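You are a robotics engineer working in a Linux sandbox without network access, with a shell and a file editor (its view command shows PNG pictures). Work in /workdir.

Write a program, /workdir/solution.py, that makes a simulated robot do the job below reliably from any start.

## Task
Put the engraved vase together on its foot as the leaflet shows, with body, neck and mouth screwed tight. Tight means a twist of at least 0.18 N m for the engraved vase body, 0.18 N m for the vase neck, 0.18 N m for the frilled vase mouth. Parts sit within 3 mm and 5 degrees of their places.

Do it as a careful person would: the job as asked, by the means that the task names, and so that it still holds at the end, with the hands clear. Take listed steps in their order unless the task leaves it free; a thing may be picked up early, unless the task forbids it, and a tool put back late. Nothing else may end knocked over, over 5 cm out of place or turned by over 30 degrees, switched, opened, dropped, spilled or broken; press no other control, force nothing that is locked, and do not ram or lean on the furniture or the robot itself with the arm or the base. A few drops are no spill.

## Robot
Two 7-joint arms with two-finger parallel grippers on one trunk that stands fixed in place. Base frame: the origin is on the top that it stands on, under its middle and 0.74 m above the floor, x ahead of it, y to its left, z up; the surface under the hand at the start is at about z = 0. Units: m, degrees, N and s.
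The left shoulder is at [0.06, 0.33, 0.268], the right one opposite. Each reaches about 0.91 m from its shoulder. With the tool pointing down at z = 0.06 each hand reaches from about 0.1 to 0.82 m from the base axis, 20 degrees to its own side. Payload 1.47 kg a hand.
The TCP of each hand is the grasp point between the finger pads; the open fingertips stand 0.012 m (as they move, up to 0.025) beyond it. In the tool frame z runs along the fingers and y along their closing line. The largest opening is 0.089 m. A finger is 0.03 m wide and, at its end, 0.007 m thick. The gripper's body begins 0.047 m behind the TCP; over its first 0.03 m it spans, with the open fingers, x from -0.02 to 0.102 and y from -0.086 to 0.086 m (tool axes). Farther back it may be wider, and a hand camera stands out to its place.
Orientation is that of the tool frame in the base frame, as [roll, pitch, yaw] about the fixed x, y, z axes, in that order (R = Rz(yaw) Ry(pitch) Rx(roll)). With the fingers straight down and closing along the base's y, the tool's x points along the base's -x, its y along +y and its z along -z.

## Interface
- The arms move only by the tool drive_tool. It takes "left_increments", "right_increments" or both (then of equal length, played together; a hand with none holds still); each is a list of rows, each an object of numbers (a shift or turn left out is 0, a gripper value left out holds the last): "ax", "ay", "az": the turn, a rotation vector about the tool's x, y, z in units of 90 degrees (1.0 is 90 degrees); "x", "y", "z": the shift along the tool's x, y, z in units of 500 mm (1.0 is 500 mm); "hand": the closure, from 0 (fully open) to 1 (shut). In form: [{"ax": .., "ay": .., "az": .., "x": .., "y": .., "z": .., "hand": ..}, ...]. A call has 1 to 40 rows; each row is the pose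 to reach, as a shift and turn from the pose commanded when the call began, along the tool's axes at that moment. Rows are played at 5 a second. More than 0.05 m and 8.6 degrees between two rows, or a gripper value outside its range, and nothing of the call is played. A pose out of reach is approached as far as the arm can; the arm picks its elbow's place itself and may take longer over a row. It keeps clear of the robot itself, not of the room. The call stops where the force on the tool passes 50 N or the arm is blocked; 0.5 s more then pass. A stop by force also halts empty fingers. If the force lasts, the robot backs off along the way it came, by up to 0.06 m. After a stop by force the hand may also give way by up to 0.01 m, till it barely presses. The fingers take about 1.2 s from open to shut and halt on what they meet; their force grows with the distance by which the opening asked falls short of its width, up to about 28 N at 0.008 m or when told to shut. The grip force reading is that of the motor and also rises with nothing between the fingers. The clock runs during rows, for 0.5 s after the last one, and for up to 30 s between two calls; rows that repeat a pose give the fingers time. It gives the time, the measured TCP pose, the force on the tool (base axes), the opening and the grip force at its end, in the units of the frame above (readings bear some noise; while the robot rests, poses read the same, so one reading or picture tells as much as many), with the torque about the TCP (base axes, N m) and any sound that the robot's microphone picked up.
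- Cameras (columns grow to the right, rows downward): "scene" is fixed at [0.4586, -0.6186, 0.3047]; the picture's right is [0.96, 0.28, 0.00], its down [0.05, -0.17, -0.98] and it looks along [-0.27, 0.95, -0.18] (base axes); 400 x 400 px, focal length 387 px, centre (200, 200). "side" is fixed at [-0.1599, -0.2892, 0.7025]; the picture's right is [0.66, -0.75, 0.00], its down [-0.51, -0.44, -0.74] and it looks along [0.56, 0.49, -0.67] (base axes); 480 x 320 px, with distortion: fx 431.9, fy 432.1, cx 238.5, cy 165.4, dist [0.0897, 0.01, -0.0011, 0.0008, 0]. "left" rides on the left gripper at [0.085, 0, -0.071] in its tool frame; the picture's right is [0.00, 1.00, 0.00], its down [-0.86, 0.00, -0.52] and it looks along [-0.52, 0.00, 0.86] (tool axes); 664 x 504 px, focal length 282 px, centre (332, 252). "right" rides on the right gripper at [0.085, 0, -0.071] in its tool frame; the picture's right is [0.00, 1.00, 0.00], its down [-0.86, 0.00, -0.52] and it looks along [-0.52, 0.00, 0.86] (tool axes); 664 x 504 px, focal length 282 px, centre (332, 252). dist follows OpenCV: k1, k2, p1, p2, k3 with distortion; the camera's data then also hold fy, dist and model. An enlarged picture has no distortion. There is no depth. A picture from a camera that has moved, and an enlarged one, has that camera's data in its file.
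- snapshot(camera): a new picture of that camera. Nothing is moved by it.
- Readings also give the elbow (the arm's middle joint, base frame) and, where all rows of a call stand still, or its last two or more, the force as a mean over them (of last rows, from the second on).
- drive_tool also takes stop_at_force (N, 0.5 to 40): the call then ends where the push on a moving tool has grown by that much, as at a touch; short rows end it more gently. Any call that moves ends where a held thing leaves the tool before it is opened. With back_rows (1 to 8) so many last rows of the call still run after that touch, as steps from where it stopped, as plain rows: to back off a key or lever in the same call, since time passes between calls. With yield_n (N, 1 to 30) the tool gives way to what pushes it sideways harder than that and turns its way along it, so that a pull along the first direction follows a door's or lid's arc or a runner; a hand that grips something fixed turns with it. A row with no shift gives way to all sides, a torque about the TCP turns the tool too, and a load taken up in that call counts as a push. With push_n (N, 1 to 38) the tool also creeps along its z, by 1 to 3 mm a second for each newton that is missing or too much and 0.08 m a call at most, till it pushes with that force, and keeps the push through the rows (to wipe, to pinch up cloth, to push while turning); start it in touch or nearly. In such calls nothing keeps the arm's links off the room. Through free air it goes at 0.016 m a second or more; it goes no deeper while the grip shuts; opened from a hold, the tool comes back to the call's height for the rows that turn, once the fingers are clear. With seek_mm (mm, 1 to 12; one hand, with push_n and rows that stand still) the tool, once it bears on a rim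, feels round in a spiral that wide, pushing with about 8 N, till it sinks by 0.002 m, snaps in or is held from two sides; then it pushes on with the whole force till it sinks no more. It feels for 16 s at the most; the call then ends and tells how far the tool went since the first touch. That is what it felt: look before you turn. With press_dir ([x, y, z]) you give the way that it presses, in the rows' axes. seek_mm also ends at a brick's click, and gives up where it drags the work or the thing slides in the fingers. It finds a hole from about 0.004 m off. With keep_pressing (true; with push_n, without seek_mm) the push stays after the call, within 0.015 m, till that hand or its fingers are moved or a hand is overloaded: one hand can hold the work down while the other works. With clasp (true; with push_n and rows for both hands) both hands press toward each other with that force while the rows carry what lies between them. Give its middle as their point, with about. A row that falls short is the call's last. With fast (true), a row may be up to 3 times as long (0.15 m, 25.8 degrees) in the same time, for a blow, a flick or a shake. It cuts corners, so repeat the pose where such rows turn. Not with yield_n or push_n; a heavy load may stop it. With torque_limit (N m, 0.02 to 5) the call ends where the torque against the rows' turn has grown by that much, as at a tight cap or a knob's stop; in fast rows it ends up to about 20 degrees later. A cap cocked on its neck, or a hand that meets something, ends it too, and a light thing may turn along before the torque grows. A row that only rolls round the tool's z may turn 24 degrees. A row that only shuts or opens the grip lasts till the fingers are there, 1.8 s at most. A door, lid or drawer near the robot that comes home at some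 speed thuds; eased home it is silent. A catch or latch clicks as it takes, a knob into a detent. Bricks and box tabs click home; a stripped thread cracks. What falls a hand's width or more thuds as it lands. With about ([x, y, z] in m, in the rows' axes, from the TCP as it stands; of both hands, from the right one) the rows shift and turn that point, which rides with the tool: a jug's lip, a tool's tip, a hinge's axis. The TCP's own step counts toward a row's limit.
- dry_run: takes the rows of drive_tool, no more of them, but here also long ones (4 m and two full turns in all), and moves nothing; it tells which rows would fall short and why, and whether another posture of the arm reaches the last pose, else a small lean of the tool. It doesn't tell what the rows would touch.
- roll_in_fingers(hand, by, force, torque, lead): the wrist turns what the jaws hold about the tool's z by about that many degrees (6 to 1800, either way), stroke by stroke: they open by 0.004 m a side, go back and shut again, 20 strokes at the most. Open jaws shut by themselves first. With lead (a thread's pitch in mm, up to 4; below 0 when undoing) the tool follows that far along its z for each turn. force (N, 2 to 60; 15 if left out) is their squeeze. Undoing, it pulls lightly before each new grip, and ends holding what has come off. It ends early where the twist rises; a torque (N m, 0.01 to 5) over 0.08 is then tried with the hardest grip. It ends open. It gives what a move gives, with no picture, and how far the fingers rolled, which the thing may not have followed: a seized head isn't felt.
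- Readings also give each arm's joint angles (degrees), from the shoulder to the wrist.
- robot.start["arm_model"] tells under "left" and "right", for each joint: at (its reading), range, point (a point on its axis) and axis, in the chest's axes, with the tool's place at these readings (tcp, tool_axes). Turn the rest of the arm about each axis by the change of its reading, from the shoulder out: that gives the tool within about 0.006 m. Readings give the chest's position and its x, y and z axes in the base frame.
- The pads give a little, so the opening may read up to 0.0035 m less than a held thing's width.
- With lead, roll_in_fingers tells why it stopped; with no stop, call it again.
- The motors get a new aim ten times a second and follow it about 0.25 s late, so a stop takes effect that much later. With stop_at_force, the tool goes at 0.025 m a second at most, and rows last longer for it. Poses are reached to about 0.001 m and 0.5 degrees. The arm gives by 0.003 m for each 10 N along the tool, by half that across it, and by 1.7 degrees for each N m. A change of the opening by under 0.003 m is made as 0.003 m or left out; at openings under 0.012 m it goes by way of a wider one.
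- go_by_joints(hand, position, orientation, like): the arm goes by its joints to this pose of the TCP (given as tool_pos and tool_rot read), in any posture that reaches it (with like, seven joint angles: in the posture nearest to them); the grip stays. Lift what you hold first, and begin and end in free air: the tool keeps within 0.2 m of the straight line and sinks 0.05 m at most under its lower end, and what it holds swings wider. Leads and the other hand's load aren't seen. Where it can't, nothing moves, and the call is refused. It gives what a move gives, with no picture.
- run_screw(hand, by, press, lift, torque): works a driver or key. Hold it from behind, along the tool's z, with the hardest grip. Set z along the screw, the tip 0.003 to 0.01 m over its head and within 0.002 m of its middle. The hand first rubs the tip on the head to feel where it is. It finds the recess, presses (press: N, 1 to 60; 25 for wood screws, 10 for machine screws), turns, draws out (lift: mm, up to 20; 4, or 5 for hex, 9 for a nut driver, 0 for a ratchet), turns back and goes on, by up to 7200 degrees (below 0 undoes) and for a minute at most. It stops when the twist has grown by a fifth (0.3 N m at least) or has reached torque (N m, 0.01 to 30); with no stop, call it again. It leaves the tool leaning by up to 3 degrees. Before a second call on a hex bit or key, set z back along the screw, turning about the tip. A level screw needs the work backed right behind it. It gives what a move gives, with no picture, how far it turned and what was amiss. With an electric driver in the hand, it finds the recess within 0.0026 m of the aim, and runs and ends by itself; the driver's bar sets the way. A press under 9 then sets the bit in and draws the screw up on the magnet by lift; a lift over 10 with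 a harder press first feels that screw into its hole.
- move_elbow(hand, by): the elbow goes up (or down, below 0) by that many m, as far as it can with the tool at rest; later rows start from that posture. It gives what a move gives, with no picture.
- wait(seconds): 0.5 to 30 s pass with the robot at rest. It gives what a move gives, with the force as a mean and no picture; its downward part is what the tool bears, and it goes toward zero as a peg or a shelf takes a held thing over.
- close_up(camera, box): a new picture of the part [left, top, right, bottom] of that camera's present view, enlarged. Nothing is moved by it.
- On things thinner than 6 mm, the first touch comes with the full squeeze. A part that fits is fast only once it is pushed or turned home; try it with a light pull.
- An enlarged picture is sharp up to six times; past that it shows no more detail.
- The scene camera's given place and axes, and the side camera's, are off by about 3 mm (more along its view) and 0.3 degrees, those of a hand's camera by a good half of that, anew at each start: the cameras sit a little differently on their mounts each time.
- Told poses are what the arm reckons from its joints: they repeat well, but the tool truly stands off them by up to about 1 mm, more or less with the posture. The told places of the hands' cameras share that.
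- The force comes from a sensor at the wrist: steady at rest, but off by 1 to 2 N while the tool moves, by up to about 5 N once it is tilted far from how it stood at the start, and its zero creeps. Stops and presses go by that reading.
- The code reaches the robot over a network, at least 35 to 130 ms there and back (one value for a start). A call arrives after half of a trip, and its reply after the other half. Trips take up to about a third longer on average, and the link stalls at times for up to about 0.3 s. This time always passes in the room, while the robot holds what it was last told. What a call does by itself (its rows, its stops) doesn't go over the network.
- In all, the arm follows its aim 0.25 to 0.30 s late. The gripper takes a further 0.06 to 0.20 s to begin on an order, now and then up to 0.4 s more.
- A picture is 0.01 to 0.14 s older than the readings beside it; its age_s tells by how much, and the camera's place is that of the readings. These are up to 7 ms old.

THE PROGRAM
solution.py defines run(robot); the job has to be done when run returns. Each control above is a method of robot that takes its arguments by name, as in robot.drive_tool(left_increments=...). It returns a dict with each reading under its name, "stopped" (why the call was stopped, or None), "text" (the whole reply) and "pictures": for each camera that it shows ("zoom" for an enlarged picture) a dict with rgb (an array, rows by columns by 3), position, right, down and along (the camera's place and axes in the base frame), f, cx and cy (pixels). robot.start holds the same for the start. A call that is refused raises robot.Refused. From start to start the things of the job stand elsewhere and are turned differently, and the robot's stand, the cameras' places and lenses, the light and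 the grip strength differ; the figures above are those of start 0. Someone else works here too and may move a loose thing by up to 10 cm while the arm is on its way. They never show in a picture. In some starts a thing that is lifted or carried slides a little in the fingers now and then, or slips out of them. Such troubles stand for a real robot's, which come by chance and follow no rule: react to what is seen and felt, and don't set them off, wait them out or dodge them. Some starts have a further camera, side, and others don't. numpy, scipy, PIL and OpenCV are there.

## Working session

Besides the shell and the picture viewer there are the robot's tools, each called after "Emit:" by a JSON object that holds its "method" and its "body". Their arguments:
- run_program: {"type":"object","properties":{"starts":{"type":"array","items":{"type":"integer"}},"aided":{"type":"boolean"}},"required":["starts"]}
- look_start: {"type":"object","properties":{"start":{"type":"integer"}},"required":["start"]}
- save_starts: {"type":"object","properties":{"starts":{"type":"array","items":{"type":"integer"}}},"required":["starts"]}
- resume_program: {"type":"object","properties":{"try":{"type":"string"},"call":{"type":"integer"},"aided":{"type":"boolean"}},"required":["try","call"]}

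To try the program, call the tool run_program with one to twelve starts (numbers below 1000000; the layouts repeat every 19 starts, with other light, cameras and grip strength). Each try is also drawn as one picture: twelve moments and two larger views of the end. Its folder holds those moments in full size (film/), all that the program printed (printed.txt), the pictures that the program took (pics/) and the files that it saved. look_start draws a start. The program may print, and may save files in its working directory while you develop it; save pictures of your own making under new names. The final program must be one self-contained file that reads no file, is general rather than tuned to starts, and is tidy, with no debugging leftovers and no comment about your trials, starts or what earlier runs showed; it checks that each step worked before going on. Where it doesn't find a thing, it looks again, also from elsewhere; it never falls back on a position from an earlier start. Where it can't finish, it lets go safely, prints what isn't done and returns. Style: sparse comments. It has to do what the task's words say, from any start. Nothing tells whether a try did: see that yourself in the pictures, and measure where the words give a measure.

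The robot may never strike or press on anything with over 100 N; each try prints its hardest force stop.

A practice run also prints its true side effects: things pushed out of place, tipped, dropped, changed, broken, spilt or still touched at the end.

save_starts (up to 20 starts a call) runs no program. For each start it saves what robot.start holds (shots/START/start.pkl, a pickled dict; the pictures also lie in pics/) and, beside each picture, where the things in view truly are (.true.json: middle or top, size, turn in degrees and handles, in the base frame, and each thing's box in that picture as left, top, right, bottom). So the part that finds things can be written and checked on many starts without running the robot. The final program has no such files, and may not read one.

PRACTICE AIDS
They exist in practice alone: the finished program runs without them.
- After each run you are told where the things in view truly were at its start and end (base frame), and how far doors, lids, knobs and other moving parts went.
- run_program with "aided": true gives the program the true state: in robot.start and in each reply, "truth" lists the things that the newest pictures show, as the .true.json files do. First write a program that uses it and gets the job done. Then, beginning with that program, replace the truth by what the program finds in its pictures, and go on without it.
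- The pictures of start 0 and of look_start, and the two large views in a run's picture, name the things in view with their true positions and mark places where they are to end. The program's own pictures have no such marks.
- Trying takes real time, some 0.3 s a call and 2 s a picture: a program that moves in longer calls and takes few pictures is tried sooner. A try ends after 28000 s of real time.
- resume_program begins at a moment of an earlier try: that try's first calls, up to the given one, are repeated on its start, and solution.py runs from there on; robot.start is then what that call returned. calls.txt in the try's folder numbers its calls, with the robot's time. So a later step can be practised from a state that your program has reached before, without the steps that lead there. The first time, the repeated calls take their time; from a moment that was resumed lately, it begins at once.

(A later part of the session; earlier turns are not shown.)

```bash
cd /workdir && cat src/d_arm.py src/c_kin.py
```

```text
# ---------------------------------------------------------------- room and arms

class Trouble(Exception):
    """A step that did not work out."""


class NoWay(Trouble):
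    """A move that was not begun."""


class VaseGone(Trouble):
    """The vase is not where it was last seen."""


SETBACKS = (Trouble, ArithmeticError, LookupError, ValueError, cv2.error)


class Room:
    """What the arms have to keep clear of."""

    STAND = [((0, 0, 0), (0, 0, 0.05), 0.058), ((0.05, 0, 0.098), (-0.11, 0, 0.098), 0.032),
             ((-0.01, 0, 0.1), (-0.17, 0, 0.75), 0.028)]

    def __init__(self):
        self.poses = {}
        self.vase = FOOT
        # Front edge, backward direction and half width; until it is seen, the whole back of the table is shunned.
        self.leaflet = (np.array([0.48, 0.1, 0.0]), heading(0), 0.5)

    def built_up_to(self, part):
        self.poses[BUILT[part]] = self.poses.pop(self.vase)
        self.vase = BUILT[part]

    def lose(self, part, point):
        """Notes where a part that fell from a point is likely to be."""
        if part is not FOOT and length((point - self.poses[self.vase].p)[:2]) < 0.03:
            self.built_up_to(part)
        else:
            self.poses[part] = part.at_rest(point)

    def leaflet_distance(self, points):
        edge, back, half = self.leaflet
        d = points - edge
        slope = 0.85 * (d @ back) - 0.52 * d[..., 2]
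        out = np.stack([-slope, np.abs(d @ np.cross(UP, back)) - half, d[..., 2] - 0.27, -(d @ back)], -1)
        face, corner = out.max(-1), np.linalg.norm(np.maximum(out[..., :3], 0), axis=-1)
        return np.maximum(face, 0.8 * corner + np.minimum(face, 0))

    def distance(self, points, skip=()):
        """Distance to everything but the table and the arms."""
        edge, back, half = self.leaflet
        x, y, z = np.moveaxis(points, -1, 0)
        beside_leaflet = np.max([0.60 - x, z - 0.45, half + 0.05 - np.abs((points - edge) @ np.cross(UP, back))], 0)
        shelf = np.max([0.58 - x, y - 0.08, (1.23 - x - z) / np.sqrt(2)], 0)
        d = np.min([self.leaflet_distance(points), beside_leaflet, shelf, 0.74 - x], 0)
        for a, b, r in self.STAND:
            d = np.minimum(d, segment_distance(points, np.array(a, float), np.array(b, float)) - r)
        for part, pose in self.poses.items():
            if part not in skip:
                d = np.minimum(d, part.distance(points, pose))
        return d


# Extra room kept from each ball of the other arm, and what a turn of each joint counts on a route.
BERTH = np.r_[[0.045] * 4, [0.025] * 6, 0, 0.025, 0, 0, 0, 0, 0.025, 0, 0]
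EFFORT = np.array([1.0, 1.3, 0.8, 1.0, 0.7, 0.7, 0.25])
TUCKED = [(-12, 0, 128, 0, 62), (-12, 0, 110, 0, 80), (-40, 0, 132, 0, 88)]  # joints 2 to 6


class Arm:
    def __init__(self, cell, name):
        self.cell, self.name = cell, name
        start = cell.robot.start
        self.chain = Chain(start["arm_model"][name], np.array(start["chest position"]))
        self.base = self.chain.shoulder * [1, 1, 0]
        self.park = np.radians([60 * np.sign(self.base[1]) * self.chain.sense, *TUCKED[0], 0])
        self.held = self.in_hand = self.held_width = None
        self.way_out = None
        self.came_by = np.zeros((0, 7))
        self.eye = Eye(self)

    def read(self, key):
        return self.cell.state[f"{self.name}_{key}"]

    @property
    def other(self):
        return self.cell.arms[OTHER[self.name]]

    @property
    def q(self):
        return np.radians(self.read("joint angles"))

    @property
    def p(self):
        return np.array(self.read("tool_pos"))

    @property
    def R(self):
        return Rotation.from_euler("xyz", self.read("tool_rot"), degrees=True).as_matrix()

    @property
    def width(self):
        return self.read("grip_width")

    def tool_balls(self, width=None):
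        balls = hand_balls(self.width if width is None else width)
        return np.vstack([balls, self.held.balls(self.in_hand)]) if self.held else balls

    def clearance(self, q, tool=None, skip=(), table=True, beside=None):
        """The least gap, for each posture, to the room, the other arm and the arm itself."""
        centres, radii = self.chain.balls(q, self.tool_balls() if tool is None else tool)
        gap = self.cell.room.distance(centres, skip) - radii
        gap = np.minimum(gap, centres[..., 2] - radii + (0 if table else 0.03) * (radii < 0.01))
        for arm, first, radius in ((self, 7, 0.046), (self.other, 0, 0.048)):
            part = centres[:, first:]
            column = np.minimum(segment_distance(part, arm.base, arm.base + 0.25 * UP) - radius,
                                np.hypot(np.maximum(np.linalg.norm(part[..., :2] - arm.base[:2], axis=-1) - 0.064, 0),
                                         np.maximum(part[..., 2] - 0.012, 0)))
            gap[:, first:] = np.minimum(gap[:, first:], column - radii[first:])
        gap = gap.min(1)
        for near, far, slack in ((slice(0, 3), slice(9, None), 0.03), (slice(4, 8), slice(12, None), 0.025)):
            apart = np.linalg.norm(centres[:, near, None] - centres[:, None, far], axis=-1)
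            gap = np.minimum(gap, (apart - radii[near, None] - radii[far]).min((1, 2)) + slack)
        theirs, their_radii = self.other.chain.balls(self.other.q if beside is None else beside, HAND_HULL)
        apart = np.linalg.norm(centres[:, :, None] - theirs[0], axis=-1)
        return np.minimum(gap, (apart - radii[:, None] - their_radii - BERTH).min((1, 2)))

    def plan(self, targets, back=0.0, tool=None, skip=(), least=0.003, beside=None):
        """Ways to reach targets (p, R, cost) from back (m) along the tool: (cost, index, posture there), best first."""
        tool = self.tool_balls() if tool is None else tool
        beside = self.other.park if beside is None else beside
        index = [i for i, (p, R, _) in enumerate(targets) if length(p - self.chain.shoulder) < 0.95
                 and (self.cell.room.distance(p + tool[:, :3] @ R.T, skip) - tool[:, 3]).min() > least]
        if not index:
            return []
        seeds = [self.chain.seeds(*targets[i][:2]) for i in index]
        index = np.repeat(index, len(seeds[0]))
        p, R, cost = (np.array([targets[i][k] for i in index], float) for k in range(3))
        q, ok = self.chain.solve(p, R, np.concatenate(seeds))
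        if not ok.any():
            return []
        index, p, R, cost, q = (v[ok] for v in (index, p, R, cost, q))
        stages = np.linspace(0, back, 1 + int(np.ceil(back / 0.035)))
        trail, ok = self.track(q, [(p - d * R[:, :, 2], R) for d in stages])
        gap = np.min([self.clearance(q, tool, skip, False, beside) for q in trail.transpose(1, 0, 2)], 0)
        cost += np.maximum(self.chain.strain(trail[:, 0]), self.chain.strain(trail[:, -1]))
        cost += 150 * np.maximum(0, 0.015 - gap)
        cost += min(0.25 * self.cell.failures, 1.5) * self.cell.random.random(len(targets))[index]
        return [(cost[k], index[k], trail[k, -1]) for k in np.argsort(cost) if ok[k] and gap[k] > least]

    def take_up(self, ways, alone=True):
        """Travels to the first of the planned ways that it can get to, and gives its index."""
        if ways and alone:
            self.other.retire()
        ways = sorted(ways, key=lambda way: way[0] + 0.05 * length(way[2] - self.q))
        trouble = NoWay(f"out of the {self.name} arm's reach")
        tried = []
        for _, index, q in ways:
            if len(tried) < 6 and all(np.abs(q - other).max() > 0.3 for other in tried):
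                tried.append(q)
                try:
                    self.travel(q)
                    return index
                except NoWay as error:
                    trouble = error
        raise trouble

    def retire(self):
        if np.abs(self.q - self.park).max() > 0.2:
            try:
                self.travel(self.park)
            except NoWay:
                self.other.travel(self.other.park)
                self.travel(self.park)

    def track(self, q, poses):
        """Follows poses from the postures q, as drive_tool would. Gives all postures met and who got through."""
        trail, alive = [], np.ones(len(q), bool)
        for p, R in poses:
            moved, ok = self.chain.solve(p, R, q, 10)
            alive &= ok & (np.abs(moved - q).max(1) < 0.6) & (self.chain.room(moved) > 0.04)
            q = moved
            trail.append(q)
        return np.stack(trail, 1), alive

    def perches(self, q):
        """Postures with the tool raised and drawn back from where it is at q, or with the arm drawn in."""
        p, R = (v[0] for v in self.chain.forward(q)[:2])
        spots = np.array([p + up * UP - back * R[:, 2] for up in (0.04, 0.10, 0.17) for back in (0, 0.06)])
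        found, ok = self.chain.solve(spots, R, np.tile(q, (len(spots), 1)))
        tucked = [np.r_[q[0] + 0.7 * q[2], np.radians(shape), q[6]] for shape in TUCKED]
        return np.vstack([found[ok], tucked])

    def route(self, goal):
        """Joint-space corners of a short, clear way to the goal."""
        start, random, tool = self.q, self.cell.random, self.tool_balls()

        def gaps(qs):
            centres, radii = self.chain.balls(qs, tool)
            return np.c_[self.clearance(qs, tool), (centres[:, 12:, 2] - radii[12:]).min(1) - 0.04]

        ends = gaps(np.array([start, goal]))

        def clear(qs):
            need = [gap - 0.002 + 0.05 * np.abs((qs - q) * EFFORT).max(1, keepdims=True)
                    for q, gap in zip((start, goal), ends)]
            return (gaps(qs) >= np.minimum(0.03, np.minimum(*need))).all(1)

        perches = np.vstack([self.perches(start), self.perches(goal), self.came_by])
        nodes = anchors = np.vstack([start, goal, perches[clear(perches)]])
        tested = {}
        for spread in (0.05, 0.15, 0.3, 0.5, 0.7):
            a, b = anchors[random.integers(len(anchors), size=(2, 90))]
            share = np.clip(random.random((90, 1)) + random.normal(0, 0.25, (90, 7)), 0, 1)
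            extra = a + share * (b - a) + random.normal(0, spread, (90, 7))
            extra = np.clip(extra, *(self.chain.limits + [0.06, -0.06]).T)
            nodes = np.vstack([nodes, extra[clear(extra)]])
            cost = np.linalg.norm((nodes[:, None] - nodes) * EFFORT, axis=-1)
            cost = cost + 0.15 * cost ** 2 + 0.12
            cost[len(anchors):] += 0.25
            for (i, j), ok in tested.items():
                cost[i, j], cost[j, i] = ok * cost[i, j], ok * cost[j, i]
            cost[0, 1] *= 0.01
            for _ in range(150):
                before = dijkstra(cost, indices=0, return_predecessors=True)[1]
                way = [1]
                while way[-1] > 0:
                    way.append(before[way[-1]])
                if way[-1] < 0:
                    break
                for i, j in map(sorted, zip(way, way[1:])):
                    if (i, j) not in tested:
                        steps = 2 + int(np.abs(nodes[j] - nodes[i]).max() / 0.04)
                        tested[i, j] = clear(np.linspace(nodes[i], nodes[j], steps)).all()
                    if not tested[i, j]:
                        cost[i, j] = cost[j, i] = 0
                        cost[j] *= 1.1 if j >= len(anchors) else 1
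                        break
                else:
                    return nodes[way[-2::-1]]
        raise NoWay(f"no clear way for the {self.name} arm")

    def travel(self, goal):
        """Goes by the joints to a posture, in legs short enough to be run as planned."""
        self.came_by = np.vstack([self.q, self.route(goal)])
        for corner in self.came_by[1:]:
            start = self.q
            for legs in range(1, 9):
                p = self.chain.forward(np.linspace(start, corner, 6 * legs + 1))[0]
                runs = [p[6 * i:6 * i + 7] for i in range(legs)]
                if all(segment_distance(run, run[0], run[-1]).max() < 0.07
                       and run[:, 2].min() > min(run[0, 2], run[-1, 2]) - 0.02 for run in runs):
                    break
            for q in np.linspace(start, corner, legs + 1)[1:]:
                if np.abs(q - self.q).max() < 0.002:
                    continue
                p, R = (v[0] for v in self.chain.forward(q)[:2])
                self.cell.call("go_by_joints", hand=self.name, position=p.tolist(), like=np.degrees(q).tolist(),
                               orientation=Rotation.from_matrix(R).as_euler("xyz", degrees=True).tolist())
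                if length(self.p - p) > 0.01:
                    raise Trouble(f"the {self.name} arm stopped on its way: {self.cell.state['stopped']}")

    def rows(self, shift, spin=(0, 0, 0), step=0.03, swing=7.0, width=None):
        """Rows for a straight shift (m) and turn (degrees) in the tool's axes."""
        n = int(np.clip(np.ceil(max(length(shift) / step, length(spin) / swing)), 1, 40))
        move = np.r_[np.asarray(shift) / 0.5, np.asarray(spin) / 90]
        rows = [dict(zip(("x", "y", "z", "ax", "ay", "az"), (move * (i + 1) / n).tolist())) for i in range(n)]
        if width is not None:
            for row in rows:
                row["hand"] = float(np.clip(1 - width / FULL, 0, 1))
        return rows

    def drive(self, rows, **options):
        return self.cell.call("drive_tool", **{f"{self.name}_increments": rows}, **options)

    def line(self, p, R=None, step=0.03, width=None, **options):
        spin = np.zeros(3) if R is None else Rotation.from_matrix(self.R.T @ R).as_rotvec(degrees=True)
        return self.drive(self.rows(self.R.T @ (p - self.p), spin, step, width=width), **options)

    @property
    def wound(self):
        """The wrist's roll about the tool's z, in degrees from the middle of its range."""
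        return self.chain.roll_sense * np.degrees(self.q[6])

    def roll(self, degrees, swing=20.0, advance=0.0, **options):
        return self.drive(self.rows((0, 0, advance), (0, 0, degrees), swing=swing), **options)

    def wind(self, degrees, **options):
        if abs(degrees - self.wound) > 3:
            self.roll(degrees - self.wound, **options)

    def jaws(self, width):
        self.drive(self.rows((0, 0, 0), width=width))
        return self.width

    def back_out(self):
        """Opens, unless it carries a part, and draws back from among the things."""
        if self.way_out:
            (opening, distance), self.way_out = self.way_out, None
            if not self.held:
                self.jaws(opening)
            self.line(self.p - distance * self.R[:, 2])


class Cell:
    """The robot, its latest readings and what is known of the room."""

    def __init__(self, robot):
        self.robot, self.state = robot, dict(robot.start)
        self.room = Room()
        self.arms = {name: Arm(self, name) for name in HANDS}
        self.overviews = []
        self.turn_left = 0
        self.random = np.random.default_rng(0)
        self.failures = 0  # of the step in hand; the more there are, the more other ways get tried

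    def call(self, control, **arguments):
        try:
            reply = getattr(self.robot, control)(**arguments)
        except self.robot.Refused as refusal:
            raise NoWay(f"{control} was refused: {refusal}") from None
        self.state.update(reply)
        for arm in self.arms.values():
            if arm.held and (arm.width < arm.held_width - 0.005 or "left the tool" in (reply["stopped"] or "")):
                part, arm.held = arm.held, None
                self.room.lose(part, arm.in_hand.out_of(arm.p, arm.R).p)
                raise Trouble(f"the {part.name} slipped out of the fingers")
        return reply


# ---------------------------------------------------------------- kinematics

def hand_balls(width):
    """Balls (x, y, z, radius) in the tool frame that cover the gripper at an opening."""
    tip = fingertip(width)
    balls = []
    for side in (-1, 1):
        for x in (-0.011, 0.0, 0.011):
            balls += [(x, side * (width / 2 + 0.004), tip - dz, 0.005) for dz in (0.004, 0.016, 0.030)]
        balls += [(0, side * (width / 2 + 0.009), tip - dz, 0.009) for dz in (0.016, 0.030)]
        balls += [(0, side * (width / 2 + 0.012), tip - 0.045, 0.013),
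                  (0, side * (width / 2 + 0.030), tip - 0.072, 0.016),
                  (0, side * 0.028, -0.070, 0.029), (0, side * 0.02, -0.115, 0.037)]
    balls += [(0, 0, -0.070, 0.027), (0, 0, -0.160, 0.045), (-0.042, 0, -0.100, 0.028),
              (0.085, 0, -0.077, 0.022), (0.055, 0, -0.100, 0.013)]
    return np.array(balls)


def rolled_balls(width):
    """Balls that cover the gripper at any roll."""
    balls = hand_balls(width)
    balls = balls[(balls[:, 0] >= 0) & (balls[:, 1] >= 0)]
    return np.vstack([np.c_[balls[:, :3] @ turn(UP, a), balls[:, 3]] for a in range(0, 360, 30)])


HAND_HULL = np.array([(0, -0.04, -0.005, 0.03), (0, 0.04, -0.005, 0.03), (0, -0.04, -0.06, 0.045),
                      (0, 0.04, -0.06, 0.045), (0, 0, -0.11, 0.07), (0, 0, -0.16, 0.045), (0.075, 0, -0.085, 0.035)])


class Chain:
    """One arm's joints, for batches of postures (radians)."""

    def __init__(self, model, chest):
        self.zero = np.radians(model["at"])
        self.limits = np.radians(model["range"])
        self.points = np.array(model["point"]) + chest
        self.axes = unit(model["axis"])
        self.tcp = np.array(model["tcp"]) + chest
        self.tool = Rotation.from_matrix(np.array(model["tool_axes"]).T).as_matrix()
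        self.shoulder = self.points[0]
        self.sense = float(np.sign(self.axes[0, 2]))
        self.roll_sense = float(np.sign(self.axes[6] @ self.tool[:, 2]))
        self.skew = np.array([np.cross(np.eye(3), a) for a in self.axes])

    def forward(self, q):
        q = np.atleast_2d(q)
        R, t = np.tile(np.eye(3), (len(q), 1, 1)), np.zeros((len(q), 3))
        points, axes = [], []
        for i, K in enumerate(self.skew):
            points.append(R @ self.points[i] + t)
            axes.append(R @ self.axes[i])
            a = (q[:, i] - self.zero[i])[:, None, None]
            R = R @ (np.eye(3) + np.sin(a) * K + (1 - np.cos(a)) * (K @ K))
            t = points[-1] - R @ self.points[i]
        return R @ self.tcp + t, R @ self.tool, np.stack(points, 1), np.stack(axes, 1)

    def jacobian(self, q):
        p, R, points, axes = self.forward(q)
        J = np.concatenate([np.cross(axes, p[:, None] - points), 0.3 * axes], 2)
        return p, R, J.transpose(0, 2, 1)

    def solve(self, p, R, q, rounds=30):
        """The postures next to q that reach the poses, and which of them do."""
        q = np.array(np.atleast_2d(q))
        for _ in range(rounds):
            at, turned, J = self.jacobian(q)
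            twist = Rotation.from_matrix(R @ turned.transpose(0, 2, 1)).as_rotvec()
            error = np.concatenate([p - at, 0.3 * twist], 1)
            miss = np.linalg.norm(error, axis=1)
            if miss.max() < 2e-5:
                break
            damping = (1e-5 + 0.02 * miss ** 2)[:, None, None] * np.eye(6)
            step = (J.transpose(0, 2, 1) @ np.linalg.solve(J @ J.transpose(0, 2, 1) + damping,
                                                           error[..., None]))[..., 0]
            q += step / np.maximum(1, np.abs(step).max(1, keepdims=True) / 0.5)
            q = np.clip(q, self.limits[:, 0] + 0.02, self.limits[:, 1] - 0.02)
        return q, miss < 3e-4

    def seeds(self, p, R):
        """Plain elbow-up postures to start the search for a pose from."""
        wrist = p - 0.25 * R[:, 2] - self.shoulder
        swing = np.arctan2(wrist[1], wrist[0])
        out = []
        for elbow in (0.0, -0.6, 0.6, -1.2, 1.2):
            q = np.array([self.sense * swing - 0.7 * elbow, -0.1, elbow, 2.2, 0.0, 1.0, 0.0])
            if np.hypot(*wrist[:2]) < 0.25:
                q[1] = -0.7
            spin = np.arange(-2.5, 2.6, 0.5)
            options = np.array([np.r_[q[:4], roll, bend, last] for roll in (-1.2, 0.0, 1.2)
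                                for bend in (0.4, 1.0, 1.6) for last in spin])
            fit = np.einsum("nij,ij->n", self.forward(options)[1], R) - 0.2 * np.abs(options[:, 4])
            out.append(options[np.argmax(fit)])
        return np.array(out)

    def room(self, q):
        """Angle left to the nearest joint limit."""
        return np.minimum(q - self.limits[:, 0], self.limits[:, 1] - q).min(-1)

    def strain(self, q):
        """How awkward the postures are."""
        q = np.atleast_2d(q)
        spare = np.minimum(q - self.limits[:, 0], self.limits[:, 1] - q)
        least = np.linalg.svd(self.jacobian(q)[2], compute_uv=False)[:, -1]
        return (6 * (np.maximum(0, 0.5 - spare) ** 2).sum(1) + 0.25 * q[:, 2] ** 2 + 0.1 * q[:, 4] ** 2
                + 0.02 * q[:, 6] ** 2 + 20 * np.maximum(0, 0.1 - least))

    def balls(self, q, tool_balls):
        """Centres (posture, ball, 3) and radii: upper arm 0-3, forearm 4-8, wrist 9-11, then the hand."""
        p, R, points, axes = self.forward(q)
        shoulder, upper, elbow, wrist = points[:, 1], points[:, 2], points[:, 3], points[:, 4]
        fore = unit(axes[:, 4] * np.einsum("ni,ni->n", axes[:, 4], wrist - elbow)[:, None])
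        centres = [shoulder + t * (upper - shoulder) for t in (0.0, 0.33, 0.66)] + [elbow]
        centres += [wrist - d * fore for d in (0.30, 0.23, 0.16, 0.08, 0.0)]
        centres += [points[:, 6] - d * R[:, :, 2] for d in (0.10, 0.055)] + [(wrist + points[:, 6]) / 2]
        radii = [0.085, 0.075, 0.065, 0.09, 0.075, 0.055, 0.06, 0.07, 0.075, 0.052, 0.047, 0.055]
        hand = p[:, None] + np.einsum("nij,bj->nbi", R, tool_balls[:, :3])
        return np.concatenate([np.stack(centres, 1), hand], 1), np.r_[radii, tool_balls[:, 3]]
```

```bash
cd /workdir && cat src/b_parts.py src/g_find.py src/f_eye.py
```

```text
# ---------------------------------------------------------------- parts

class Pose:
    """The middle of a part's underside and the direction of its axis."""

    def __init__(self, p, axis=UP):
        self.p, self.axis = np.array(p, float), unit(axis)

    def at(self, height):
        return self.p + height * self.axis

    def into(self, p, R):
        return Pose(R.T @ (self.p - p), R.T @ self.axis)

    def out_of(self, p, R):
        return Pose(p + R @ self.p, R @ self.axis)


class Part:
    """A turned part, given by its section: (radius, height) in mm, outwards from the underside."""

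    CELL, BELOW = 0.00025, 200

    def __init__(self, name, section):
        self.name = name
        self.section = np.array(section, float) / 1000
        self.radius, self.height = self.section.max(0)
        run = unit(np.roll(self.section, -1, 0) - self.section)
        self.normals = np.c_[run[:, 1], -run[:, 0]]
        before = np.roll(run, 1, 0)
        self.bends = np.degrees(np.arctan2(before[:, 0] * run[:, 1] - before[:, 1] * run[:, 0], (before * run).sum(1)))
        solid = np.zeros((int(self.height / self.CELL) + 2 * self.BELOW, 320), np.uint8)
        cv2.fillPoly(solid, [np.round(16 * (self.section / self.CELL + [0, self.BELOW])).astype(np.int32)], 1, shift=4)
        self.field = (ndimage.distance_transform_edt(solid == 0) - ndimage.distance_transform_edt(solid)) * self.CELL

    def distance(self, points, pose):
        d = points - pose.p
        z = d @ pose.axis
        row, col = z / self.CELL + self.BELOW, np.sqrt(np.maximum((d * d).sum(-1) - z * z, 0)) / self.CELL
        i, j = np.clip(row, 0, len(self.field) - 1), np.minimum(col, self.field.shape[1] - 1)
        near, beyond = self.field[np.round(i).astype(int), np.round(j).astype(int)], np.hypot(row - i, col - j)
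        return near + 0.9 * beyond * self.CELL

    def balls(self, pose):
        """Balls (x, y, z, radius) that about cover the part."""
        balls = []
        for z in np.linspace(0.004, self.height - 0.004, 1 + int(np.ceil((self.height - 0.008) / 0.025))):
            r = max(0.004, self.radius_at(z) - 0.004)
            rim = frame(pose.axis) @ np.array([heading(a) for a in range(0, 360, 45)]).T
            balls += [(*point, 0.005) for point in pose.at(z) + r * rim.T]
        return np.array(balls)

    def radius_at(self, z):
        row = self.field[int(round(np.clip(z, 0.0005, self.height - 0.0005) / self.CELL)) + self.BELOW]
        return np.nonzero(row < 0)[0].max() * self.CELL

    def rims(self, pose):
        """Points on the circles of the section's corners."""
        spokes = np.array([heading(a) for a in range(0, 360, 30)]) @ frame(pose.axis).T
        return np.concatenate([pose.at(z) + r * spokes for r, z in self.section])

    def aloft(self, pose):
        return self.rims(pose)[:, 2].min() > 0.005

    def rest_tilt(self, pose):
        return min(RESTS[self], key=lambda tilt: abs(tilt - angle(pose.axis, UP)))

    def rest_height(self, tilt):
        return float((self.section @ [np.sin(np.radians(tilt)), -np.cos(np.radians(tilt))]).max())

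    def at_rest(self, spot, tilt=0.0, yaw=0.0):
        """The pose on the table with the middle over a spot."""
        axis = np.cos(np.radians(tilt)) * UP + np.sin(np.radians(tilt)) * heading(yaw)
        return Pose(np.r_[(spot - axis * self.height / 2)[:2], self.rest_height(tilt)], axis)

    def hides(self, pose, points, eye):
        """Which points lie behind this part as seen from eye."""
        rays = unit(eye - points)
        reach = np.hypot(self.radius, self.height / 2)
        middle = ((pose.at(self.height / 2) - points) * rays).sum(1)
        steps = middle[:, None] + np.arange(-reach, reach, 0.001)
        inside = self.distance(points[:, None] + steps[..., None] * rays[:, None], pose) < -1.1 * self.CELL
        return (inside & (steps > 0.001)).any(1)

    def edges(self, pose, eye, spacing):
        """Points and tangents of the creases and the outline that face eye, and which are outline."""
        R = frame(pose.axis, eye - pose.p + 1e-9)
        far, _, high = R.T @ (eye - pose.p)
        points, tangents, outline = [], [], []
        for i, (r, z) in enumerate(self.section):
            normal, last = self.normals[i], self.normals[i - 1]
            if r > 0.001:
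                count = max(12, int(2 * np.pi * r / spacing))
                a = (np.arange(count) + 0.5) * 2 * np.pi / count
                front, behind = (n[0] * (far * np.cos(a) - r) + n[1] * (high - z) > 0 for n in (normal, last))
                rim = (front != behind) & (self.bends[i] > 0)
                keep = rim | (front & behind & (abs(self.bends[i]) > 35))
                a = a[keep]
                points.append(np.c_[r * np.cos(a), r * np.sin(a), np.full(len(a), z)])
                tangents.append(np.c_[-np.sin(a), np.cos(a), 0 * a])
                outline.append(rim[keep])
            step = self.section[(i + 1) % len(self.section)] - (r, z)
            graze = (normal[0] * r + normal[1] * (z - high)) / (normal[0] * far + 1e-12)
            count = int(round(length(step) / spacing))
            if normal[0] > 0.05 and abs(graze) < 1 and count:
                along = (r, z) + ((np.arange(count) + 0.5) / count)[:, None] * step
                for side in (-1, 1):
                    out = np.array([[graze, side * np.sqrt(1 - graze ** 2), 0], UP])
                    points.append(along @ out)
                    tangents.append(np.tile(unit(step) @ out, (count, 1)))
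                    outline.append(np.ones(count, bool))
        return pose.p + np.concatenate(points) @ R.T, np.concatenate(tangents) @ R.T, np.concatenate(outline)


class Stack(Part):
    """The vase as far as it is built."""

    def __init__(self, parts):
        self.name, self.parts = "vase", parts
        self.section = np.concatenate([part.section + (0, SEAT[part]) for part in parts])
        self.radius, self.height = self.section.max(0)
        self.field = np.full((int(self.height / self.CELL) + 2 * self.BELOW + 1, 320), 0.05)
        for part in parts:
            rows = self.field[int(SEAT[part] / self.CELL):][:len(part.field)]
            np.minimum(rows, part.field, out=rows)

    def edges(self, pose, eye, spacing):
        each = [part.edges(Pose(pose.at(SEAT[part]), pose.axis), eye, spacing) for part in self.parts]
        return tuple(np.concatenate(arrays) for arrays in zip(*each))


SECTIONS = {
    "vase foot": [
        (0, 0), (27.5, 0), (28.7, 0.7), (29.1, 2.2), (28.7, 3.7), (27.1, 4.5), (26.35, 8.1), (24.55, 12.2),
        (21.35, 16.1), (7.95, 16.1), (7.95, 36), (6.5, 38), (0, 38)],
    "wide bead ring": [
        (9.55, 0), (20.85, 0), (22.5, 2.4), (23, 5.5), (22.5, 8.6), (20.85, 11), (9.55, 11), (8.55, 10), (8.55, 1)],
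    "engraved vase body": [
        (9.35, 0), (17.9, 0), (18.1, 13), (20.5, 38), (23.3, 70), (28.65, 116.6), (25.8, 116.6), (20, 60),
        (3.95, 60), (3.95, 154), (2.5, 156), (0, 156), (0, 12), (8.35, 12), (8.35, 1.1)],
    "vase shoulder": [
        (5.6, 0), (23.6, 0), (25.6, 2.8), (25.6, 5.5), (28.9, 5.5), (29.1, 9.1), (28.5, 13.65), (26.25, 18.6),
        (23.6, 22.15), (20.9, 24.8), (4.55, 24.8), (4.55, 1.1)],
    "reeded bead ring": [
        (5.55, 0), (18.1, 0), (19.5, 0.85), (19.9, 1.65), (19.9, 7.85), (19.5, 8.65), (18.1, 9.5), (5.55, 9.5),
        (4.55, 8.5), (4.55, 1)],
    "vase neck": [
        (5.35, 0), (17.45, 0), (15.9, 4.2), (14.3, 9.15), (13.15, 16.2), (12.75, 27), (3.97, 27), (3.97, 47),
        (2.5, 49), (0, 49), (0, 10), (4.3, 10), (4.3, 1.05)],
    "small bead ring": [
        (5.55, 0), (14.35, 0), (16.05, 2.6), (16.5, 5.5), (16.05, 8.4), (14.35, 11), (5.55, 11), (4.55, 10), (4.55, 1)],
    "frilled vase mouth": [
        (5.35, 0), (12.55, 0), (12.15, 9.6), (13.5, 19.9), (15.8, 26.7), (18.85, 31.75), (23.35, 36.1), (28.8, 39),
        (28.7, 40), (22.6, 37.4), (18.2, 32.9), (14.7, 27.7), (12.3, 18.9), (0, 18.9), (0, 12), (4.3, 12), (4.3, 1.05)],
}
PARTS = [Part(name, section) for name, section in SECTIONS.items()]
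FOOT, WIDE, BODY, SHOULDER, REEDED, NECK, SMALL, MOUTH = PARTS

# Height of each part's underside in the finished vase, and of the stud's tip that it goes onto.
SEAT = dict(zip(PARTS, np.cumsum([0, 16.1, 11, 111.4, 24.8, 9.5, 27, 11]) / 1000))
BEFORE = dict(zip(PARTS[1:], PARTS))
CARRIER = {WIDE: FOOT, BODY: FOOT, SHOULDER: BODY, REEDED: BODY, NECK: BODY, SMALL: NECK, MOUTH: NECK}
TIP = {part: SEAT[carrier] + carrier.height for part, carrier in CARRIER.items()}
BUILT = {part: Stack(PARTS[:i + 1]) if i else FOOT for i, part in enumerate(PARTS)}
# Whether a part shows brass or copper from above, by its tilt.
BRASS = {(FOOT, 0): True, (WIDE, 0): True, (SHOULDER, 0): False, (SHOULDER, 180): True, (REEDED, 0): True,
         (SMALL, 0): True, (MOUTH, 0): False}
PITCH = {BODY: 0.0015, NECK: 0.00125, MOUTH: 0.00125}
THREAD = 1080  # degrees from a thread's first touch to the seat
# Taken from above: the fingertips' height over the part's underside, and its width there.
TOP_GRIP = {FOOT: (0.020, 0.0159), WIDE: (0.002, 0.046), BODY: (0.097, 0.0574), SHOULDER: (0.0065, 0.0582),
            REEDED: (0.002, 0.0398), NECK: (0.014, 0.0267), SMALL: (0.0022, 0.033), MOUTH: (0.026, 0.0584)}
BOTTOM_GRIP = {SHOULDER: (0.016, 0.0582), MOUTH: (0.011, 0.0251)}
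# The tilts at which a part can rest on the table.
RESTS = {**dict.fromkeys([*PARTS, *BUILT.values()], (0,)),
         BODY: (0, 84.7), SHOULDER: (0, 180), NECK: (0, 99.9), MOUTH: (0, 66.9, 180)}
# Taken at a slant: the heights at which the pads may bear, and how deep between them that spot may lie.
HOLDS = {FOOT: ((0.026,), 0.006), WIDE: ((0.0055,), 0.004), BODY: ((0.045,), 0.014), SHOULDER: ((0.0095,), 0.007),
         REEDED: ((0.005, 0.007), 0.004), NECK: ((0.015, 0.017, 0.019, 0.021), 0.008), SMALL: ((0.0055,), 0.004),
         MOUTH: ((0.039,), 0.012)}


# ---------------------------------------------------------------- finding things

def find_leaflet(views):
    """The leaflet's front edge, where the table turns bright along a line of the leaflet's width."""
    best = 0.0, None
    xs, ys = np.arange(0.38, 0.68, 0.002), np.arange(-0.6, 0.9, 0.005)
    span = int(2 * LEAFLET_HALF / 0.005)
    for yaw in np.arange(-20, 20.1, 1.0):
        back, across = heading(yaw), heading(yaw + 90)
        points = xs[:, None, None] * back + ys[:, None] * across
        total, count = np.zeros((2, len(xs), len(ys)))
        for view in views:
            pixels = [view.project(points + d * back) for d in (-0.012, -0.003, 0.003)]
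            far, table, paper = (view.sample(p).mean(-1) + 5 for p in pixels)
            seen = view.inside(pixels[0]) & view.inside(pixels[2]) & ~view.gripper_mask(pixels[2])
            total += seen * (np.clip((paper - np.maximum(table, far)) / table, 0, 0.12) - 0.05)
            count += seen
        score = ndimage.uniform_filter1d(total / np.maximum(count, 1), span, axis=1, mode="constant") / 0.07
        i, j = np.unravel_index(score.argmax(), score.shape)
        if score[i, j] > best[0]:
            best = score[i, j], (points[i, j] - 0.003 * back, back, LEAFLET_HALF + 0.012)
    return best


def free_table(view, cell):
    """Mask of the pixels that show the table's working area."""
    pixels = np.stack(np.meshgrid(*(np.arange(1.5, n, 4) for n in view.size)), -1)
    rays, spots = view.rays(pixels), view.on_level(pixels, 0)
    free = ((spots[..., :2] > AREA[0]) & (spots[..., :2] < AREA[1])).all(-1) & ~view.gripper_mask(pixels)
    for height in np.arange(0, 0.28, 0.02):
        free &= cell.room.leaflet_distance(view.on_level(pixels, height)) > 0.01
    balls = [(np.array(a) + t * (np.array(b) - a), r) for a, b, r in Room.STAND for t in np.linspace(0, 1, 12)]
    for arm in cell.arms.values():
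        centres, radii = arm.chain.balls(arm.q, arm.tool_balls())
        balls += [ball for ball in zip(centres[0], radii) if length(ball[0] - view.eye) > 0.25]
        balls += [(arm.base + z * UP, 0.056) for z in np.arange(0.02, 0.26, 0.02)]
        free &= np.linalg.norm(spots - arm.base, axis=-1) > 0.07
    for centre, radius in balls:
        free &= rays @ unit(centre - view.eye) < np.sqrt(max(0, 1 - (radius / length(centre - view.eye)) ** 2))
    return cv2.resize(free.astype(np.uint8), tuple(view.size), interpolation=cv2.INTER_NEAREST) > 0


def blobs(view, free):
    """The outlines, as pixels, of the patches of sharp edges on the free table."""
    smooth = cv2.GaussianBlur(view.image, (0, 0), 0.8)
    slope = np.sqrt(sum((cv2.Sobel(smooth, cv2.CV_32F, *d) ** 2).sum(2) for d in ((1, 0), (0, 1)))) / 8
    edges = (slope > max(6.0, 4 * np.median(slope[free]))) & free
    patches = cv2.morphologyEx(edges.astype(np.uint8), cv2.MORPH_CLOSE, np.ones((5, 5), np.uint8))
    found = []
    for contour in cv2.findContours(patches, cv2.RETR_EXTERNAL, cv2.CHAIN_APPROX_SIMPLE)[0]:
        hull = cv2.convexHull(contour)[:, 0]
        sides = cv2.minAreaRect(view.on_level(hull, 0.01)[:, :2].astype(np.float32))[1]
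        if min(sides) > 0.022 and max(sides) < 0.3:
            found.append(hull.astype(float))
    return found


def brassy(view, part, pose):
    """The share of a part's picture that is of a warmer colour than its surroundings."""
    hull = silhouette(view, part, pose).astype(np.int32)
    inside = cv2.fillConvexPoly(np.zeros(view.rgb.shape[:2], np.uint8), hull, 1) > 0
    smooth = cv2.blur(view.image, (5, 5))
    warmth = (smooth[..., 0] - smooth[..., 2]) / (smooth[..., 0] + smooth[..., 2] + 60)
    if inside.all() or not inside.any():
        return 0.0
    return float(np.mean(warmth[inside] > np.median(warmth[~inside]) + 0.12))


def settle(view, part, tilt, pose, reach, screens=()):
    """Fits a resting part to a close picture, from a pose that is within reach (m) of the true one."""
    centre, yaw = pose.at(part.height / 2), bearing(pose.axis)
    sweep = Sweep(view, centre, 1800, reach)
    swings = np.linspace(-1, 1, 9) * np.degrees(0.012 / part.height) if 10 < tilt < 170 else [0]
    pose = max((sweep.slide(part, part.at_rest(centre, tilt, yaw + swing), screens) for swing in swings),
               key=lambda found: found[1])[0]
    return fit([view], part, pose, resting(part, tilt, pose), 0.0015, screens)


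def recognise(view, outline, parts):
    """How each of the parts would lie within an outline on the table: (score, part, pose)."""
    (x, y), size, _ = cv2.minAreaRect(outline[:, :2].astype(np.float32))
    spot = np.array([x, y, 0.01])
    sweep = Sweep(view, spot, 1000, max(0.012, max(size) / 2 - 0.008))
    found = []
    for part in parts:
        for tilt in RESTS[part]:
            lying = 10 < tilt < 170
            if max(size) < 0.75 * max(2 * part.radius, lying * part.height):
                continue
            yaws = range(0, 360, 3 if part is BODY else 10) if lying else [0]
            tries = sorted((sweep.slide(part, part.at_rest(spot, tilt, yaw)) for yaw in yaws), key=lambda t: -t[1])
            for pose in [tries[0][0]] + [pose for pose, _ in tries if pose.axis @ tries[0][0].axis < 0.7][:1]:
                pose, score = settle(view, part, tilt, sweep.slide(part, pose)[0], 0.005)
                score *= min(1, Trace(view, part, pose).share / 0.7)
                if BRASS.get((part, tilt)) == (brassy(view, part, pose) < 0.06):
                    score *= 0.5
                found.append((score, part, pose))
    return found


def silhouette(view, part, pose):
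    return cv2.convexHull(view.project(part.rims(pose)).astype(np.float32))


def share_within(inner, outer):
    return cv2.intersectConvexConvex(inner, outer)[0] / max(cv2.contourArea(inner), 1.0)


def scan(arm, view, wanted):
    """The poses of those wanted parts that are seen in a view of the table."""
    room = arm.cell.room
    found, guesses = {}, []
    for outline in blobs(view, free_table(view, arm.cell)):
        hull = outline.astype(np.float32)
        there = [(part, silhouette(view, part, pose)) for part, pose in room.poses.items()]
        there = [(part, shape) for part, shape in there if share_within(shape, hull) > 0.3]
        fixed = [part for part, _ in there if part not in wanted]
        if fixed and sum(share_within(hull, shape) for part, shape in there if part in fixed) > 0.45:
            continue
        if len(there) == 1 and share_within(there[0][1], hull) > 0.85 and share_within(hull, there[0][1]) > 0.5:
            found[there[0][0]] = room.poses[there[0][0]]
            continue
        guesses.append(view.on_level(outline, 0.01))
    missing = [part for part in wanted if part not in found]
    guesses = [guess for outline in guesses if missing
               for guess in recognise(arm.eye.close(outline, 0.012), outline, missing)]
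    for score, part, pose in sorted(guesses, key=lambda guess: -guess[0]):
        taken = [*found.items(), *((other, at) for other, at in room.poses.items() if other not in wanted)]
        core, shape = part.balls(pose)[:, :3], silhouette(view, part, pose)
        if score > 0.36 and part not in found and all(
                other.distance(core, at).min() > 0 and share_within(shape, silhouette(view, other, at)) < 0.4
                for other, at in taken):
            found[part] = part.at_rest(pose.at(part.height / 2), part.rest_tilt(pose), bearing(pose.axis))
    return {part: pose for part, pose in found.items() if part in wanted}


VIEWPOINTS = [("left", (0.34, 0.10, 0.44), 180, -8), ("left", (0.34, 0.38, 0.44), 180, -8),
              ("right", (0.34, -0.15, 0.44), 180, -8), ("left", (0.36, 0.16, 0.36), 180, 12),
              ("left", (0.30, 0.52, 0.36), -120, 10), ("left", (0.36, 0.25, 0.40), -90, -10),
              ("right", (0.36, -0.10, 0.40), 90, -10), ("right", (0.36, -0.10, 0.36), 150, 12)]


def survey(cell, wanted, needed):
    """Finds the wanted parts anew, from one viewpoint after another until the needed ones are seen."""
    found, first = {}, max(cell.failures - 1, 0) % len(VIEWPOINTS)
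    for name, p, yaw, tilt in VIEWPOINTS[first:] + VIEWPOINTS[:first]:
        arm = cell.arms[name]
        try:
            arm.take_up(arm.plan([(np.array(p), downward(yaw, tilt), 0)]))
        except Trouble:
            continue
        view = arm.eye.whole()
        if len(cell.overviews) < 3:
            cell.overviews.append(view)
            score, leaflet = find_leaflet(cell.overviews)
            if score > 0.25:
                cell.room.leaflet = leaflet
        found.update(scan(arm, view, [part for part in wanted if part not in found]))
        cell.room.poses.update(found)
        if all(part in found for part in needed):
            break
    return found


class Eye:
    """A hand's camera."""

    def __init__(self, arm):
        self.arm = arm
        view = View(arm.cell.robot.start["pictures"][arm.name])
        self.f, self.centre, self.size = view.f, view.centre, view.size
        self.offset, self.axes = arm.R.T @ (view.eye - arm.p), arm.R.T @ view.R
        self.mount = np.zeros(6)
        self.calibrated = False

    def view(self, picture):
        view = View(picture, None, self.arm.width, self.mount)
        R = view.told[1] @ self.axes.T
        view.tool = view.told[0] - R @ self.offset, R
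        return view

    def whole(self):
        return self.view(self.arm.cell.call("snapshot", camera=self.arm.name)["pictures"][self.arm.name])

    def close(self, points, margin):
        """An enlarged picture of the points and of margin (m) around them."""
        d = ((np.atleast_2d(points) - self.arm.p) @ self.arm.R - self.offset) @ self.axes - self.mount[:3]
        depth = np.maximum(d[:, 2:], 0.03)
        pixels, extra = self.centre + self.f * d[:, :2] / depth, self.f * margin / depth
        low, high = (pixels - extra).min(0), (pixels + extra).max(0)
        half = self.size / 2 * np.clip(((high - low) / self.size).max(), 1 / 6, 0.98)
        middle = np.clip((low + high) / 2, half, self.size - half)
        box = [int(round(v)) for v in (*(middle - half), *(middle + half))]
        return self.view(self.arm.cell.call("close_up", camera=self.arm.name, box=box)["pictures"]["zoom"])

    def at(self, part, pose, margin=0.008):
        return self.close(part.rims(pose), margin)

    def calibrate(self, rounds, part, pose):
        """Finds the camera's true seat from rounds of pictures of a standing part; within a round only the wrist turned."""
        views = [view for group in rounds for view in group]
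        owner = [i for i, group in enumerate(rounds) for _ in group]
        rough = [Sweep(view, pose.p, 1800, 0.008).slide(part, pose)[0] for view in views]
        seen = [fit([view], part, guess, near(guess, 0.003, 0.2)) for view, guess in zip(views, rough)]
        if min(score for _, score in seen) < 0.35:
            return False
        traces = [Trace(view, part, found).snap(0.0005) for view, (found, _) in zip(views, seen)]
        weights = np.concatenate([trace.weights for trace in traces])

        def residuals(x):
            places = pose.p * [1, 1, 0] + x[6:].reshape(-1, 3)
            for view in views:
                view.remount(x[:6])
            misses = [trace.misses(Pose(places[i])) for trace, i in zip(traces, owner)]
            drift = np.diff(places, axis=0).ravel()
            prior = np.r_[x[:3] / 0.002, x[3:6] / 0.003, places[:, 2] / 0.0005, drift / 0.0003]
            return np.concatenate(misses), weights, prior

        x = descend(residuals, np.r_[[1e-4] * 3, [5e-4] * 3, [1e-4] * 3 * len(rounds)], 8)
        misses = residuals(x)[0]
        self.calibrated = bool(np.median(np.abs(misses[weights > 0.5])) < 2 and length(x[:3]) < 0.008)
        if self.calibrated:
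            self.mount = x[:6]
        return self.calibrated
```

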